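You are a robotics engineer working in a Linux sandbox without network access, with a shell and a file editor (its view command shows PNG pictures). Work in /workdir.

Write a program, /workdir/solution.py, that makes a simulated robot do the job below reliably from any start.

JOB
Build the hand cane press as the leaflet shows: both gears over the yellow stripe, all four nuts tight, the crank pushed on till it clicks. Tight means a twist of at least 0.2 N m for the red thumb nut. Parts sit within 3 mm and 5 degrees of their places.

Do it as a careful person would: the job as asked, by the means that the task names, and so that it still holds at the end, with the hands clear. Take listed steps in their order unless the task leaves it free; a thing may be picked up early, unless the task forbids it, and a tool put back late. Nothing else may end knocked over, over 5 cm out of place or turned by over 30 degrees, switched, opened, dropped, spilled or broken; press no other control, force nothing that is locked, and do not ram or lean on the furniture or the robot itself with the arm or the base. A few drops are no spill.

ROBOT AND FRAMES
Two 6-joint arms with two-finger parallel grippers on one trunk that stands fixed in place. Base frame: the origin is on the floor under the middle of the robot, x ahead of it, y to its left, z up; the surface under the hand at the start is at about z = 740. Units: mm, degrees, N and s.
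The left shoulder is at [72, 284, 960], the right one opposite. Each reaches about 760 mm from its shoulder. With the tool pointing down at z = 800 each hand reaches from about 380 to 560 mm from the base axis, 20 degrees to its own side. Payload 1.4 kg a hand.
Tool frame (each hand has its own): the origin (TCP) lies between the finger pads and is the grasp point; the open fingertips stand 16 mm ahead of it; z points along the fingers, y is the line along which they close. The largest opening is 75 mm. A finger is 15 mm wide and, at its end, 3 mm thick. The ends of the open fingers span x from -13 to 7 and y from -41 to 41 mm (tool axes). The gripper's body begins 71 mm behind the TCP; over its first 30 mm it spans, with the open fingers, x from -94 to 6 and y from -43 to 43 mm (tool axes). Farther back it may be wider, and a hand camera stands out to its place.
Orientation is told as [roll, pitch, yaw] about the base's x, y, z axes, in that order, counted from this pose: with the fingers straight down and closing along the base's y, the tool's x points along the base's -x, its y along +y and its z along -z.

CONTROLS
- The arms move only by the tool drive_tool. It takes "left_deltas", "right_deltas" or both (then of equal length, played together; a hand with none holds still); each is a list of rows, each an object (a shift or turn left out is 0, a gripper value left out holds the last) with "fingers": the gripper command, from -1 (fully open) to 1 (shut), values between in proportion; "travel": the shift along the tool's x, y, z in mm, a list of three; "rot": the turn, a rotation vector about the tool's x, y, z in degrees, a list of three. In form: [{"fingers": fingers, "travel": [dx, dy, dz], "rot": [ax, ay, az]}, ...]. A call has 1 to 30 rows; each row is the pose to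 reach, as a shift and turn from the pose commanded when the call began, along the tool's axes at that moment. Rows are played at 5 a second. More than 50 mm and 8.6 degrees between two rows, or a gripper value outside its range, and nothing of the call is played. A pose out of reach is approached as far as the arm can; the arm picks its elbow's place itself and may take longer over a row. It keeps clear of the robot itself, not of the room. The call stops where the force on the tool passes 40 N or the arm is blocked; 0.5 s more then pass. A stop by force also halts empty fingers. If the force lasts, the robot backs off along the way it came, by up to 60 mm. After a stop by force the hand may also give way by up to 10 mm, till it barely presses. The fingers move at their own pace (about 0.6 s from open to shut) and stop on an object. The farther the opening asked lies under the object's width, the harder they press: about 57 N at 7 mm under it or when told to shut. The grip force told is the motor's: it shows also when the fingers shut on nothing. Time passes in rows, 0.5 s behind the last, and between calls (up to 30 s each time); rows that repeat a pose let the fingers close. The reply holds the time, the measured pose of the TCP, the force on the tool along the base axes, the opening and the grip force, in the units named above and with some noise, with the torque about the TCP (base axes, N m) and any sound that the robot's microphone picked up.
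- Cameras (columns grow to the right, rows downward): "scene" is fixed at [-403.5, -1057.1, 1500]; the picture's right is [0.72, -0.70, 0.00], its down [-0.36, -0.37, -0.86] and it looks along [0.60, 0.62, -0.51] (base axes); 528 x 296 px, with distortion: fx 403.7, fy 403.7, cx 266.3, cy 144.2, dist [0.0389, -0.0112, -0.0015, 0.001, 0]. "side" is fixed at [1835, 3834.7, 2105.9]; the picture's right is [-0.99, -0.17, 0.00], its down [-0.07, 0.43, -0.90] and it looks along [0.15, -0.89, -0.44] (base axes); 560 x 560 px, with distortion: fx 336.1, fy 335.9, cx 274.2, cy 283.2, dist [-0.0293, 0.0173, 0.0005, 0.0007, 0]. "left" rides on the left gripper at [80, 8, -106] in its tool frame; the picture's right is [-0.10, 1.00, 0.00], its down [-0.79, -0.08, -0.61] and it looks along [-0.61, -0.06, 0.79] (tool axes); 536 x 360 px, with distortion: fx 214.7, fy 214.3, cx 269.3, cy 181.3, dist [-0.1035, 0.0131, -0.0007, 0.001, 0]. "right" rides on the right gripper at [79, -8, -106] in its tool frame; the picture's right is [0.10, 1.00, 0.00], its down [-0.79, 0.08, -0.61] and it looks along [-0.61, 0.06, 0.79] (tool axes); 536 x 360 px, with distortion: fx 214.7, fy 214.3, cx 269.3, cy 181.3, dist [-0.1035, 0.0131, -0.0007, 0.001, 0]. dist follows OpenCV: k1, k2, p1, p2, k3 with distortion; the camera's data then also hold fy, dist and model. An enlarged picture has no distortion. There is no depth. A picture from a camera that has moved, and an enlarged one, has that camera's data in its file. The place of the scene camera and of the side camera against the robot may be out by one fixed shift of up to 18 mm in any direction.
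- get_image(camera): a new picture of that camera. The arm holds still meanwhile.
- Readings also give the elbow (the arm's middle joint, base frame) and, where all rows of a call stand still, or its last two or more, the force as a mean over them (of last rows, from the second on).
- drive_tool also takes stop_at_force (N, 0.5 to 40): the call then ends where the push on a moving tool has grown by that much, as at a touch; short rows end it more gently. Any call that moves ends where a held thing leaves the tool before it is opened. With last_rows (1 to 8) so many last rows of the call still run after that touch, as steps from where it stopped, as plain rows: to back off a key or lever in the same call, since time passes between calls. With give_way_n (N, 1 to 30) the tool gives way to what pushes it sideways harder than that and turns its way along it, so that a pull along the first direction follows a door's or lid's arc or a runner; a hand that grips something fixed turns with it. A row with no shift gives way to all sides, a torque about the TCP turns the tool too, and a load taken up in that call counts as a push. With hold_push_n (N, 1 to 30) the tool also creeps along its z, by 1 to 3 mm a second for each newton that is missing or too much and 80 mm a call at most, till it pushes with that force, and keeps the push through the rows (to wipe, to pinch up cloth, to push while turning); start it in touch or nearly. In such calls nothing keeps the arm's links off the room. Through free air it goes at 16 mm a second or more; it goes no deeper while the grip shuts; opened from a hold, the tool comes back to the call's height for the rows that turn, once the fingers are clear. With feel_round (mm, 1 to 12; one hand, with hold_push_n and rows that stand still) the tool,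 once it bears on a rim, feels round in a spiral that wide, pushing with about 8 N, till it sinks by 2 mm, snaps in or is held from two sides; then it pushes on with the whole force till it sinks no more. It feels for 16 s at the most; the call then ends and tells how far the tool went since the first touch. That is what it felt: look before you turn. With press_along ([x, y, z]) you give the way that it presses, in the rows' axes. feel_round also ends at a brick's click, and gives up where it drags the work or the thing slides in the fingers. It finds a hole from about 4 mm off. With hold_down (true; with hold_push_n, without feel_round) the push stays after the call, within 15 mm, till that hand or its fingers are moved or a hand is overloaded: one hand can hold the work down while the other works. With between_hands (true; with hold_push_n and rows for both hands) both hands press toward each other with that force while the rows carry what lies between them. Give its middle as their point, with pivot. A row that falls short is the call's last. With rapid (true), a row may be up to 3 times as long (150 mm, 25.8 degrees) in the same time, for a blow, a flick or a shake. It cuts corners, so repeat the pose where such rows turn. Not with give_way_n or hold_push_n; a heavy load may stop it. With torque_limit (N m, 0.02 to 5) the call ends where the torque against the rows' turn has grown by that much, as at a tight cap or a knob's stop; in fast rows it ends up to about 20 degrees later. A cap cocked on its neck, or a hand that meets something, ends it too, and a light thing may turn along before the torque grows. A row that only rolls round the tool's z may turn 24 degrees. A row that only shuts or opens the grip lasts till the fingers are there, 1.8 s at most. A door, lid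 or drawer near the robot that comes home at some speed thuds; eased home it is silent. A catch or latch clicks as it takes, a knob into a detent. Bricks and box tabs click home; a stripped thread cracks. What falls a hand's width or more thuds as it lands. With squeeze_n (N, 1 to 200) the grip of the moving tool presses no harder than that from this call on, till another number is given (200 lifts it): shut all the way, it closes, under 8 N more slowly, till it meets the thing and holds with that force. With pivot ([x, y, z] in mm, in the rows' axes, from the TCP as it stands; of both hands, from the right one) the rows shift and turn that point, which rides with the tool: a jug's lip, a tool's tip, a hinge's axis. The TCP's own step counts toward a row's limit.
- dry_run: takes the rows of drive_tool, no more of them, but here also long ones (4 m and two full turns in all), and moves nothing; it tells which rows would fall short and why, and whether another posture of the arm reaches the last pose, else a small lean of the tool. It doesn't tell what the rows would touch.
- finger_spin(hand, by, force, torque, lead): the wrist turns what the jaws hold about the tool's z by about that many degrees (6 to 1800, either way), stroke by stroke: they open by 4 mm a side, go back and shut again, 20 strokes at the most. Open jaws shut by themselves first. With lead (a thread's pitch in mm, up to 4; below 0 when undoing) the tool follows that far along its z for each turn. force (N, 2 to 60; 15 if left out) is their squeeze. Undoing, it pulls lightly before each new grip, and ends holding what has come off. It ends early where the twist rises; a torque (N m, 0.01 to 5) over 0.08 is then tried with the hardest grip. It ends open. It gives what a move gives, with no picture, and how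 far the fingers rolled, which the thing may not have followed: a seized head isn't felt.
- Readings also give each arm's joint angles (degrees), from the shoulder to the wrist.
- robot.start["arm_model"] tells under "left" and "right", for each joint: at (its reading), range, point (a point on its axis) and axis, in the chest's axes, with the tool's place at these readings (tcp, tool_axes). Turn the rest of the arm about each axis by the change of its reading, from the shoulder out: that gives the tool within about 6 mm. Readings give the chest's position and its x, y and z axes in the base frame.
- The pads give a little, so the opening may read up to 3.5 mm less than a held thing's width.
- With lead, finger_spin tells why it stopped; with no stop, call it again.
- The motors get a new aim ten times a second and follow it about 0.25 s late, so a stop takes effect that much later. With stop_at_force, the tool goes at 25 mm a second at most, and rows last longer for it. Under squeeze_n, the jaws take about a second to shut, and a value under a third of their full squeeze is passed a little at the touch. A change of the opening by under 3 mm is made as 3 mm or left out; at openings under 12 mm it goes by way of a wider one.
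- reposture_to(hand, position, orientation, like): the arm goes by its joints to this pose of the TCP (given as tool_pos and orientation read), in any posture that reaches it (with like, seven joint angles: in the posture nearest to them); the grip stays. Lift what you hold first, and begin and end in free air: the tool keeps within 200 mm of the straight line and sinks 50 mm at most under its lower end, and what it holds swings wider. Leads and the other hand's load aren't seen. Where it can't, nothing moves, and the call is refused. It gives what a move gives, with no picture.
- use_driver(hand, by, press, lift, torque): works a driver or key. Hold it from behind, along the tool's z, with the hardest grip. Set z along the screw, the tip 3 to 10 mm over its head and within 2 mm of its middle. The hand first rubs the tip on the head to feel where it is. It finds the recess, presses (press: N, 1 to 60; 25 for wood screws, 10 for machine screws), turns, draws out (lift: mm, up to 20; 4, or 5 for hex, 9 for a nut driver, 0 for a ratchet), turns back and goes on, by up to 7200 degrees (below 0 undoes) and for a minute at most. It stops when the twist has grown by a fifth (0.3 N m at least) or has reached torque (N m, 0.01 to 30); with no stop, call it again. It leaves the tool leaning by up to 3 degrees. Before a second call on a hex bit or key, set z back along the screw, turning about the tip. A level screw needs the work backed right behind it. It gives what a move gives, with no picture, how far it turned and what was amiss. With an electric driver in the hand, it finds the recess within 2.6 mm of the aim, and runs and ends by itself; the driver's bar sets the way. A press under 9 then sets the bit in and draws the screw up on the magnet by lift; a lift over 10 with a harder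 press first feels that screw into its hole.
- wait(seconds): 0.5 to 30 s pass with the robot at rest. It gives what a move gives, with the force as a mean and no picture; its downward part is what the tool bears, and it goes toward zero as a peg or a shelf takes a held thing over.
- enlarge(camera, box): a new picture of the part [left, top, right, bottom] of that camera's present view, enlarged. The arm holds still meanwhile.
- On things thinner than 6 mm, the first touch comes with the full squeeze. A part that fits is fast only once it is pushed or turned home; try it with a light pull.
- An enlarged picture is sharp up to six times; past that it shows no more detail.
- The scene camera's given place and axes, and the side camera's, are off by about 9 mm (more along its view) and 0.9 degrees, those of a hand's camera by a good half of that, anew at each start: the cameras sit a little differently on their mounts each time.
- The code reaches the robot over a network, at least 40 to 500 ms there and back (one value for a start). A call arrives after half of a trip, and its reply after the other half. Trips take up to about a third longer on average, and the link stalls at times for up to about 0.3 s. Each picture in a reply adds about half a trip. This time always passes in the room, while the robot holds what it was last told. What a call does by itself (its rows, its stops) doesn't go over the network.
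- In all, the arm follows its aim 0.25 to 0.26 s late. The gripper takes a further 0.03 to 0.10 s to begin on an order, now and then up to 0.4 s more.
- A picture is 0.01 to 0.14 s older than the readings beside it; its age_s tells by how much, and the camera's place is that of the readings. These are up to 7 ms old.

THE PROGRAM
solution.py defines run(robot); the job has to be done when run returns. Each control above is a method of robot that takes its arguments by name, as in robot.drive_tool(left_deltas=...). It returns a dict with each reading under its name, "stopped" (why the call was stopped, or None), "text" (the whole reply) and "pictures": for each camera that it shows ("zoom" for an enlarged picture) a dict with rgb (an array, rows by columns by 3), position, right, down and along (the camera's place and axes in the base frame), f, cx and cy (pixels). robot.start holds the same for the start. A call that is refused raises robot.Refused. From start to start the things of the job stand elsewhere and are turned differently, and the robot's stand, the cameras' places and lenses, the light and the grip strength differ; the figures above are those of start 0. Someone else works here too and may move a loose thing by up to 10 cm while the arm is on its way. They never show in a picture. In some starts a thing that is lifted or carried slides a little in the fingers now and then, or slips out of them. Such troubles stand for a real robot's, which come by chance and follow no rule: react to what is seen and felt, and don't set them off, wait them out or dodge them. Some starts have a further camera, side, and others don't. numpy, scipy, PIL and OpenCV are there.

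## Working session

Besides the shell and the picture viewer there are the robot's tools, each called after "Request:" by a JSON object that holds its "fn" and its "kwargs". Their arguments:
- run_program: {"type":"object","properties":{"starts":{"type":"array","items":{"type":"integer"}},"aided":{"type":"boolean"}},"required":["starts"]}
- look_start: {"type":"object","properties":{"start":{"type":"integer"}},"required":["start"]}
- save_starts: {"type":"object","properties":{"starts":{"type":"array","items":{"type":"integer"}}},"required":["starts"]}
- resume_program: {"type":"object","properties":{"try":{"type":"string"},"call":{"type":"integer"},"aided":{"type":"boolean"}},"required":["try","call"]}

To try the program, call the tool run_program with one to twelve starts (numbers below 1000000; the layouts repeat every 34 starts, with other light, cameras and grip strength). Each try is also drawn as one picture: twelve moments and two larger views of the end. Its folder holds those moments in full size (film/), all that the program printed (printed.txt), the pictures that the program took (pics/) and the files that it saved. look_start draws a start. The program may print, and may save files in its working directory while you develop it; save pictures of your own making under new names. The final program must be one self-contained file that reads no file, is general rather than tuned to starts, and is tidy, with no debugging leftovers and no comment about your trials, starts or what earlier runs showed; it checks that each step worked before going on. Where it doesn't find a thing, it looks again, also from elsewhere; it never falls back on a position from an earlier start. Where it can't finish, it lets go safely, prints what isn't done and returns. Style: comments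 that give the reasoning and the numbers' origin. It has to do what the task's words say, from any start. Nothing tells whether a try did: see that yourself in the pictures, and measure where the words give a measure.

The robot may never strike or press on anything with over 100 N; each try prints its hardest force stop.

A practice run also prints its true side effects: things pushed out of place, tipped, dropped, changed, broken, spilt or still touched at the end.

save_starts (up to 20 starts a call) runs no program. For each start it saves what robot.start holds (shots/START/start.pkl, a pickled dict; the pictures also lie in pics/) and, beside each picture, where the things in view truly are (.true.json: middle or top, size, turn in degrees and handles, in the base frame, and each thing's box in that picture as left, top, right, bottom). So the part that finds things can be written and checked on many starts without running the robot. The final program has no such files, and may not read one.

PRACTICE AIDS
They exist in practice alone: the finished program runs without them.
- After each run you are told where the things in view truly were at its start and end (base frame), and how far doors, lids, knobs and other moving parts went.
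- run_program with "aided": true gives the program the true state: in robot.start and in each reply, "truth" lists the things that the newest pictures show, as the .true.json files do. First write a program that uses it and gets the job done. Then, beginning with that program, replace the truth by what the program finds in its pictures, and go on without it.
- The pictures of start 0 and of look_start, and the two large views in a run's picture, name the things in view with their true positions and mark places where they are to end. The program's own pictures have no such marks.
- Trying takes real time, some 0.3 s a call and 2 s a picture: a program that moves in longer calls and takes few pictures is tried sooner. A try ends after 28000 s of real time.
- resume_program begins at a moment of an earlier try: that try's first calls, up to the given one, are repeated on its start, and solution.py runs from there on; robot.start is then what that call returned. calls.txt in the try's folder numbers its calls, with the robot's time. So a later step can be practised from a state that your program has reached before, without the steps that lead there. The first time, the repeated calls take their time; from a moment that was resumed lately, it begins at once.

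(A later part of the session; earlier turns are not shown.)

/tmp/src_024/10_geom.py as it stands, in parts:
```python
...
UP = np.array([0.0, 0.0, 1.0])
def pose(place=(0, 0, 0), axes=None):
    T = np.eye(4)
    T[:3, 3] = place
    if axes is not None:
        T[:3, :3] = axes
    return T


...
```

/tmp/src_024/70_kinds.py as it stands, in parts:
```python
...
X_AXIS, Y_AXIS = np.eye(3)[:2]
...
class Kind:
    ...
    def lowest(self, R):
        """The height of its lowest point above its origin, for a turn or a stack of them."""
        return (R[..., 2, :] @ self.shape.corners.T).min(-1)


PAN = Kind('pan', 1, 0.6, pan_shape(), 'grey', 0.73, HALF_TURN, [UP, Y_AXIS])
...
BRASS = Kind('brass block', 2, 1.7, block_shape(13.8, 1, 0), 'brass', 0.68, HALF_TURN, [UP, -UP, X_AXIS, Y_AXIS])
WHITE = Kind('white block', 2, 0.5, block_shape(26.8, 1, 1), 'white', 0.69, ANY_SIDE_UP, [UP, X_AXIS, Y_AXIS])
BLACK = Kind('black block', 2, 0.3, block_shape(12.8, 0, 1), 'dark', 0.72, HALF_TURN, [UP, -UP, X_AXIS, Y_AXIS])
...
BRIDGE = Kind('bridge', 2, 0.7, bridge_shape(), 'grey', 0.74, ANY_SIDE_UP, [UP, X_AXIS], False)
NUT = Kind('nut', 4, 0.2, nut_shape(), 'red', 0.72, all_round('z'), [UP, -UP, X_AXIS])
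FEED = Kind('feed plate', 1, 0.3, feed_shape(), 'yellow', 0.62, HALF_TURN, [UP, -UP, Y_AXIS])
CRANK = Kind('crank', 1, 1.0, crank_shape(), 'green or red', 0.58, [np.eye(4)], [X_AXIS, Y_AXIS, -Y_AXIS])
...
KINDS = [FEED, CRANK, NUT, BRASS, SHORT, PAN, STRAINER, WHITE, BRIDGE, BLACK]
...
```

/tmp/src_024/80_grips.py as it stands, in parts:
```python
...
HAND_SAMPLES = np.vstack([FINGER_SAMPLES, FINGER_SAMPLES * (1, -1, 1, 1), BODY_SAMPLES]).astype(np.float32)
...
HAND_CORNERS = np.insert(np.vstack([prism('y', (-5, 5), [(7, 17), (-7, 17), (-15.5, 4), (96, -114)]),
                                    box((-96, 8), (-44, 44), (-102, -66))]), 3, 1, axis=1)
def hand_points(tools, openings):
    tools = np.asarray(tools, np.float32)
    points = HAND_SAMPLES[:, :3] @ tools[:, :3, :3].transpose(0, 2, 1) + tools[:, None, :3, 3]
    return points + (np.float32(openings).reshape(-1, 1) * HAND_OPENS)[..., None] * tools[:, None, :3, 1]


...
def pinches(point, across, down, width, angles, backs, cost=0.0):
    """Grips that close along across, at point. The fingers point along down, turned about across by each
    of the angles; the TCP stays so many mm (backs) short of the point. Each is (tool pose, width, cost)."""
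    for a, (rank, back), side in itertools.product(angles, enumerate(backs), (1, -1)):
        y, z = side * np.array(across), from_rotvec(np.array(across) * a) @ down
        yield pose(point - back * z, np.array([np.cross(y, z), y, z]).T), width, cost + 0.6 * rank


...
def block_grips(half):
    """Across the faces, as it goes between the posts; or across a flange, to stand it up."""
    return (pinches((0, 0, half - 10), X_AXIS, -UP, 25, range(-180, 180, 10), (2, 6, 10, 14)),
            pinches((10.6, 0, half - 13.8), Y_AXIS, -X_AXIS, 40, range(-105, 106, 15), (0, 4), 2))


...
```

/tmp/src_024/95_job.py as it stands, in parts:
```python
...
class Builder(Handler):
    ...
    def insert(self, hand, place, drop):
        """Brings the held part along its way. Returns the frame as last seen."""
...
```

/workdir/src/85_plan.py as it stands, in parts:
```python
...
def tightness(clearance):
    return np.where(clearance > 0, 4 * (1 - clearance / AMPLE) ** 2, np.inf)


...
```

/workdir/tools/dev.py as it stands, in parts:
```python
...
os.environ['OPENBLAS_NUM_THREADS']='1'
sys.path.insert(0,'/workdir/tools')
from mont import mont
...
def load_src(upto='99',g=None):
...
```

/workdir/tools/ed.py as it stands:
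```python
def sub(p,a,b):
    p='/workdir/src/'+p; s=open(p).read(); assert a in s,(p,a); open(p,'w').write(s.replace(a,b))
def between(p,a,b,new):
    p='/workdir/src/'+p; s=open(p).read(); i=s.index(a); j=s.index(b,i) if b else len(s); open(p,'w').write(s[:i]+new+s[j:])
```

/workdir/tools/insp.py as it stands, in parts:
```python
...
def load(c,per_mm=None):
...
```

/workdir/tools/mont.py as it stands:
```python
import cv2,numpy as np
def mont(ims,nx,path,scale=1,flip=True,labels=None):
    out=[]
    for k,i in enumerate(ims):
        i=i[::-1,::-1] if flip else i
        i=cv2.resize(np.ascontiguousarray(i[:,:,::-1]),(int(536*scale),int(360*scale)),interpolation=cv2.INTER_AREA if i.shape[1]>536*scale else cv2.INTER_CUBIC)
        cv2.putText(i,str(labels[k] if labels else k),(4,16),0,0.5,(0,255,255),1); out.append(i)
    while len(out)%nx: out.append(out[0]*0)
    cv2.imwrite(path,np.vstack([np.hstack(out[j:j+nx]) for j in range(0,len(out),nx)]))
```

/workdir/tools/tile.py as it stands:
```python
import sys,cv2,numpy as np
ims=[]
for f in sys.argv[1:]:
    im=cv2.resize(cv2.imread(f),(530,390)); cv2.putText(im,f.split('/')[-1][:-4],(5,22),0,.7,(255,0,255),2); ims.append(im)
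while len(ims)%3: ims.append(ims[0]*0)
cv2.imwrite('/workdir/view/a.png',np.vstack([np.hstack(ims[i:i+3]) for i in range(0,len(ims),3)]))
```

View /workdir/view/a.png

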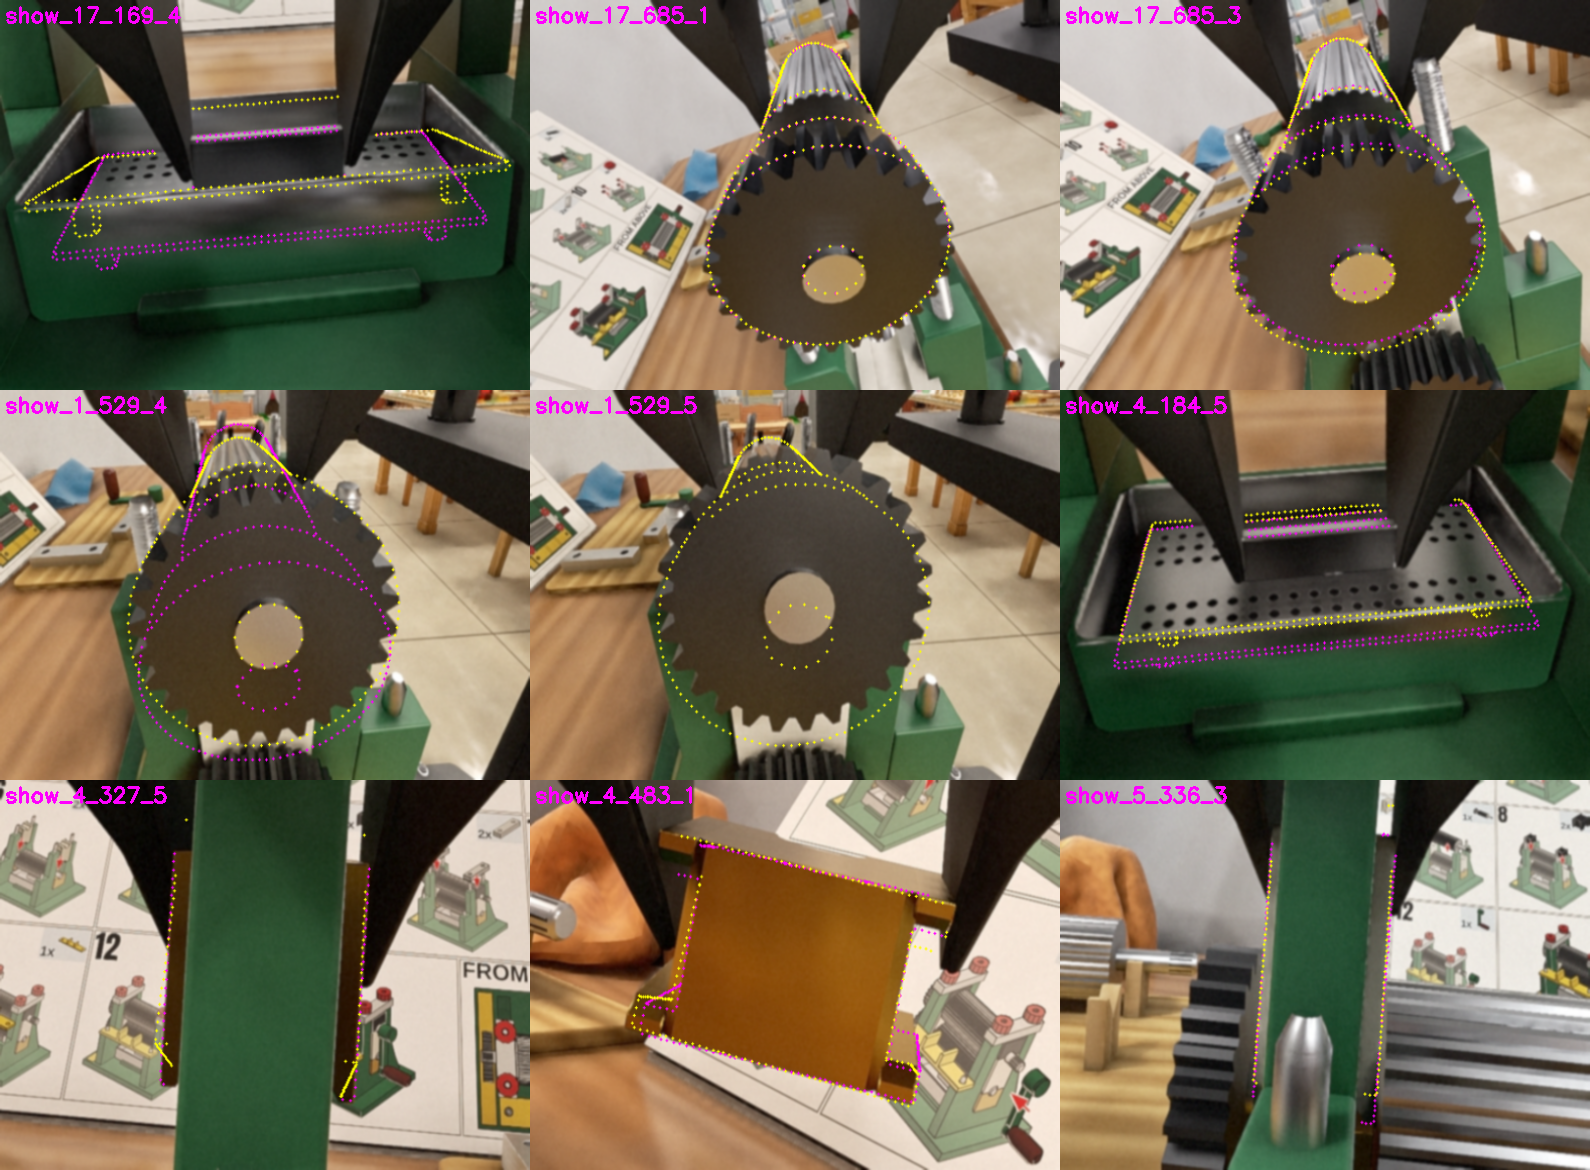

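```bash
cd /workdir; ls runs/024_start1/ov/ | grep jpg | tail -22 | tr '\n' ' '; python3 tools/tile.py runs/024_start1/ov/{1589,1604,1605,1613,1616,1617,1625,1626,1631}.jpg
```

```text
1578.jpg 1579.jpg 1582.jpg 1589.jpg 1591.jpg 1592.jpg 1595.jpg 1596.jpg 1600.jpg 1601.jpg 1604.jpg 1605.jpg 1612.jpg 1613.jpg 1616.jpg 1617.jpg 1625.jpg 1626.jpg 1630.jpg 1631.jpg 1633.jpg 1636.jpg 
```

View /workdir/view/a.png

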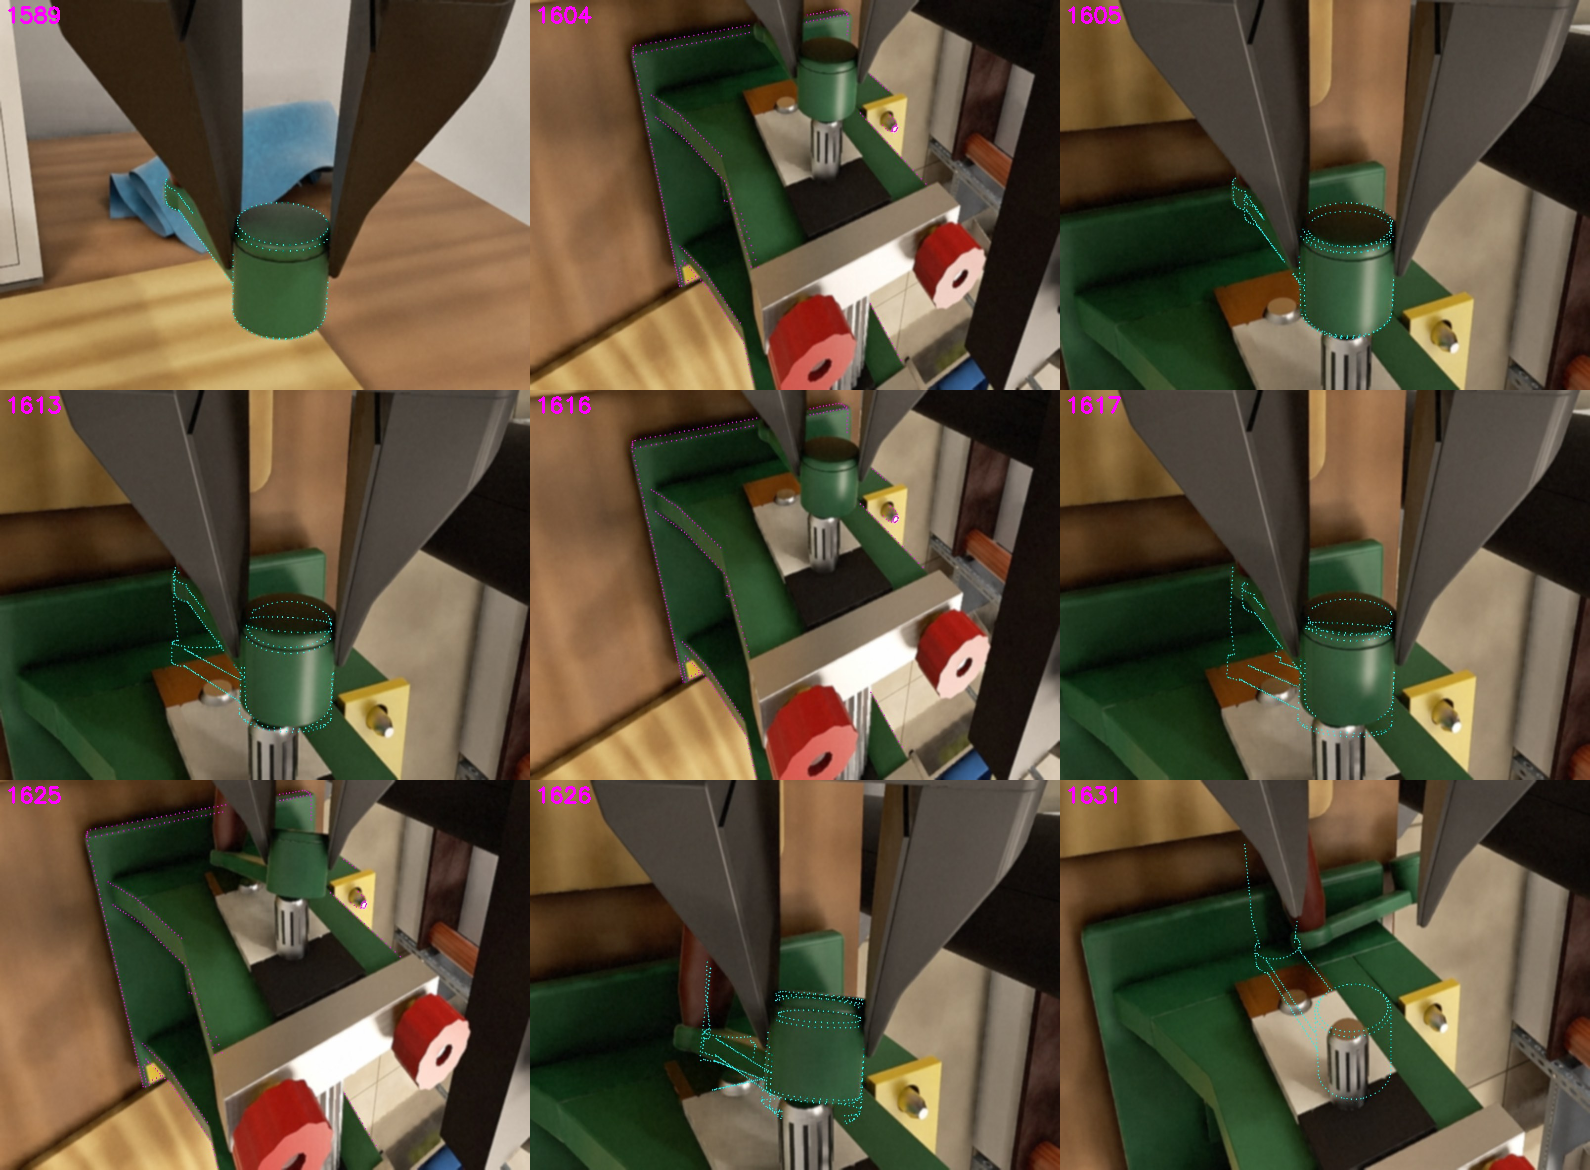

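```bash
cd /workdir; cat > /tmp/e5.py <<'EOF'
import sys; sys.path.insert(0,'/workdir/tools')
from ed import *
between('80_grips.py','def block_grips(half):','def roller_grips','''def block_grips(half):
    """Across the faces, as it goes between the posts; or across a flange, to stand it up.

    To tip it over, the hand leans one way for taking it and the other way for setting it down; with
    its body toward the table, it can lean by little more than 35 degrees.
    """
    return (pinches((0, 0, half - 10), X_AXIS, -UP, 25, range(-180, 180, 10), (2, 6, 10, 14)),
            pinches((10.6, 0, half - 13.8), Y_AXIS, -X_AXIS, 40, range(-105, 106, 15), (0, 4), 2),
            *[pinches((9, 0, z), Y_AXIS, -X_AXIS, 40, np.arange(-65, 66, 5), (4, 8), 3) for z in (half - 6, 6 - half)])


''')
EOF
python3 /tmp/e5.py; cat > /tmp/t_g.py <<'EOF'
import sys; sys.path.insert(0,'/workdir/tools')
from dev import *
t=time.time(); load_src('85',globals()); print('load',time.time()-t,[(k.name,k.grips.shape[:2]) for k in KINDS])
for kind in (BRASS,BLACK,WHITE,FEED,NUT,BRIDGE,PAN,CRANK):
    ok=[]
    for R in kind.rests:
        T=pose(-UP*kind.lowest(R),R); tools=(T@kind.grips).reshape(-1,4,4); pts=hand_points(tools,np.repeat(kind.widths,kind.grips.shape[1])+10)
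        clear=(3*(pts[...,2]-HAND_SAMPLES[:,3])).min(1); good=(tools[:,2,2]<-0.15)&(np.abs(tools[:,2,1])<.9)&((tools[:,2,:]@HAND_CORNERS.T).min(-1)>0)&(clear>0)
        cost=np.where(good,tightness(np.minimum(clear,8))+(1+tools[:,2,2])**2*4,np.inf).reshape(kind.grips.shape[:2]).min(1); ok.append(cost)
    print(kind.name,[R[2].round().astype(int).tolist() for R in kind.rests]); 
    for a in ok: print('   ',' '.join(f'{np.sum(a+b<np.inf):3d}/{(a+b+kind.grip_costs).min():4.1f}' for b in ok))
EOF
python3 /tmp/t_g.py
```

```text
load 1.2586376667022705 [('feed plate', (86, 2)), ('crank', (509, 1)), ('nut', (72, 24)), ('brass block', (420, 2)), ('short roller', (165, 24)), ('pan', (495, 2)), ('strainer', (29, 2)), ('white block', (283, 4)), ('bridge', (135, 4)), ('black block', (414, 2))]
brass block [[0, 0, 1], [0, 0, -1], [1, 0, 0], [0, 1, 0]]
     66/ 0.0   0/ inf  12/ 3.7   8/ 0.7
      0/ inf  46/ 1.2  12/ 3.7   4/ 2.5
     12/ 3.7  12/ 3.7 196/ 2.0   0/ inf
      8/ 0.7   4/ 2.5   0/ inf  80/ 0.0
black block [[0, 0, 1], [0, 0, -1], [1, 0, 0], [0, 1, 0]]
     55/ 0.6   0/ inf  11/ 3.7   7/ 1.3
      0/ inf  43/ 1.2  11/ 3.7   4/ 2.5
     11/ 3.7  11/ 3.7 196/ 2.0   0/ inf
      7/ 1.3   4/ 2.5   0/ inf  80/ 0.0
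white block [[0, 0, 1], [1, 0, 0], [0, 1, 0]]
    115/ 0.0  27/ 2.7  19/ 0.7
     27/ 2.7 112/ 2.0   0/ inf
     19/ 0.7   0/ inf  79/ 0.0
feed plate [[0, 0, 1], [0, 0, -1], [0, 1, 0]]
      5/ 0.6   0/ inf   0/ inf
      0/ inf   2/ 6.5   0/ inf
      0/ inf   0/ inf   3/ 0.1
nut [[0, 0, 1], [0, 0, -1], [1, 0, 0]]
      6/ 0.6   0/ inf   0/ inf
      0/ inf   0/ inf   0/ inf
      0/ inf   0/ inf  40/ 0.0
bridge [[0, 0, 1], [1, 0, 0]]
     39/ 1.2   0/ inf
      0/ inf   0/ inf
pan [[0, 0, 1], [0, 1, 0]]
    458/ 0.0   0/ inf
      0/ inf   0/ inf
crank [[1, 0, 0], [0, 1, 0], [0, -1, 0]]
    204/ 0.0   3/ 2.0   3/ 2.0
      3/ 2.0  28/ 1.2   0/ inf
      3/ 2.0   0/ inf  28/ 1.2
```

```bash
cd /workdir; ls shots | wc -l; python3 - <<'EOF'
import json,glob,collections,numpy as np
C=collections.defaultdict(collections.Counter)
for d in sorted(glob.glob('/workdir/shots/*')):
    s=int(d.split('/')[-1])
    if s>=34: continue
    seen={}
    for f in glob.glob(d+'/pics/*.true.json'):
        J=json.load(open(f)); J=J if isinstance(J,list) else J.get('things',J)
        for t in J: seen[(t['name'],tuple(np.round(np.array(t.get('centre',t.get('top')))/5)))]=t
    for (n,_),t in seen.items(): C[n][int(round((t.get('tilt') or 0)/15)*15)]+=1
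for n,c in C.items(): print(n,dict(sorted(c.items())))
EOF
```

```text
34
short-shafted roller {90: 34}
hand press frame {0: 34}
long-shafted roller {90: 34}
juice pan {0: 32, 15: 2}
pulp strainer {0: 34}
feed plate {0: 25, 15: 9}
brass bearing block {0: 61, 15: 5, 30: 1, 60: 1}
white spacer block {0: 59, 15: 5, 90: 4}
black top block {0: 63, 15: 3, 90: 2}
clamp bridge {0: 68}
red thumb nut {0: 58, 15: 1, 30: 2, 45: 4, 90: 3}
```

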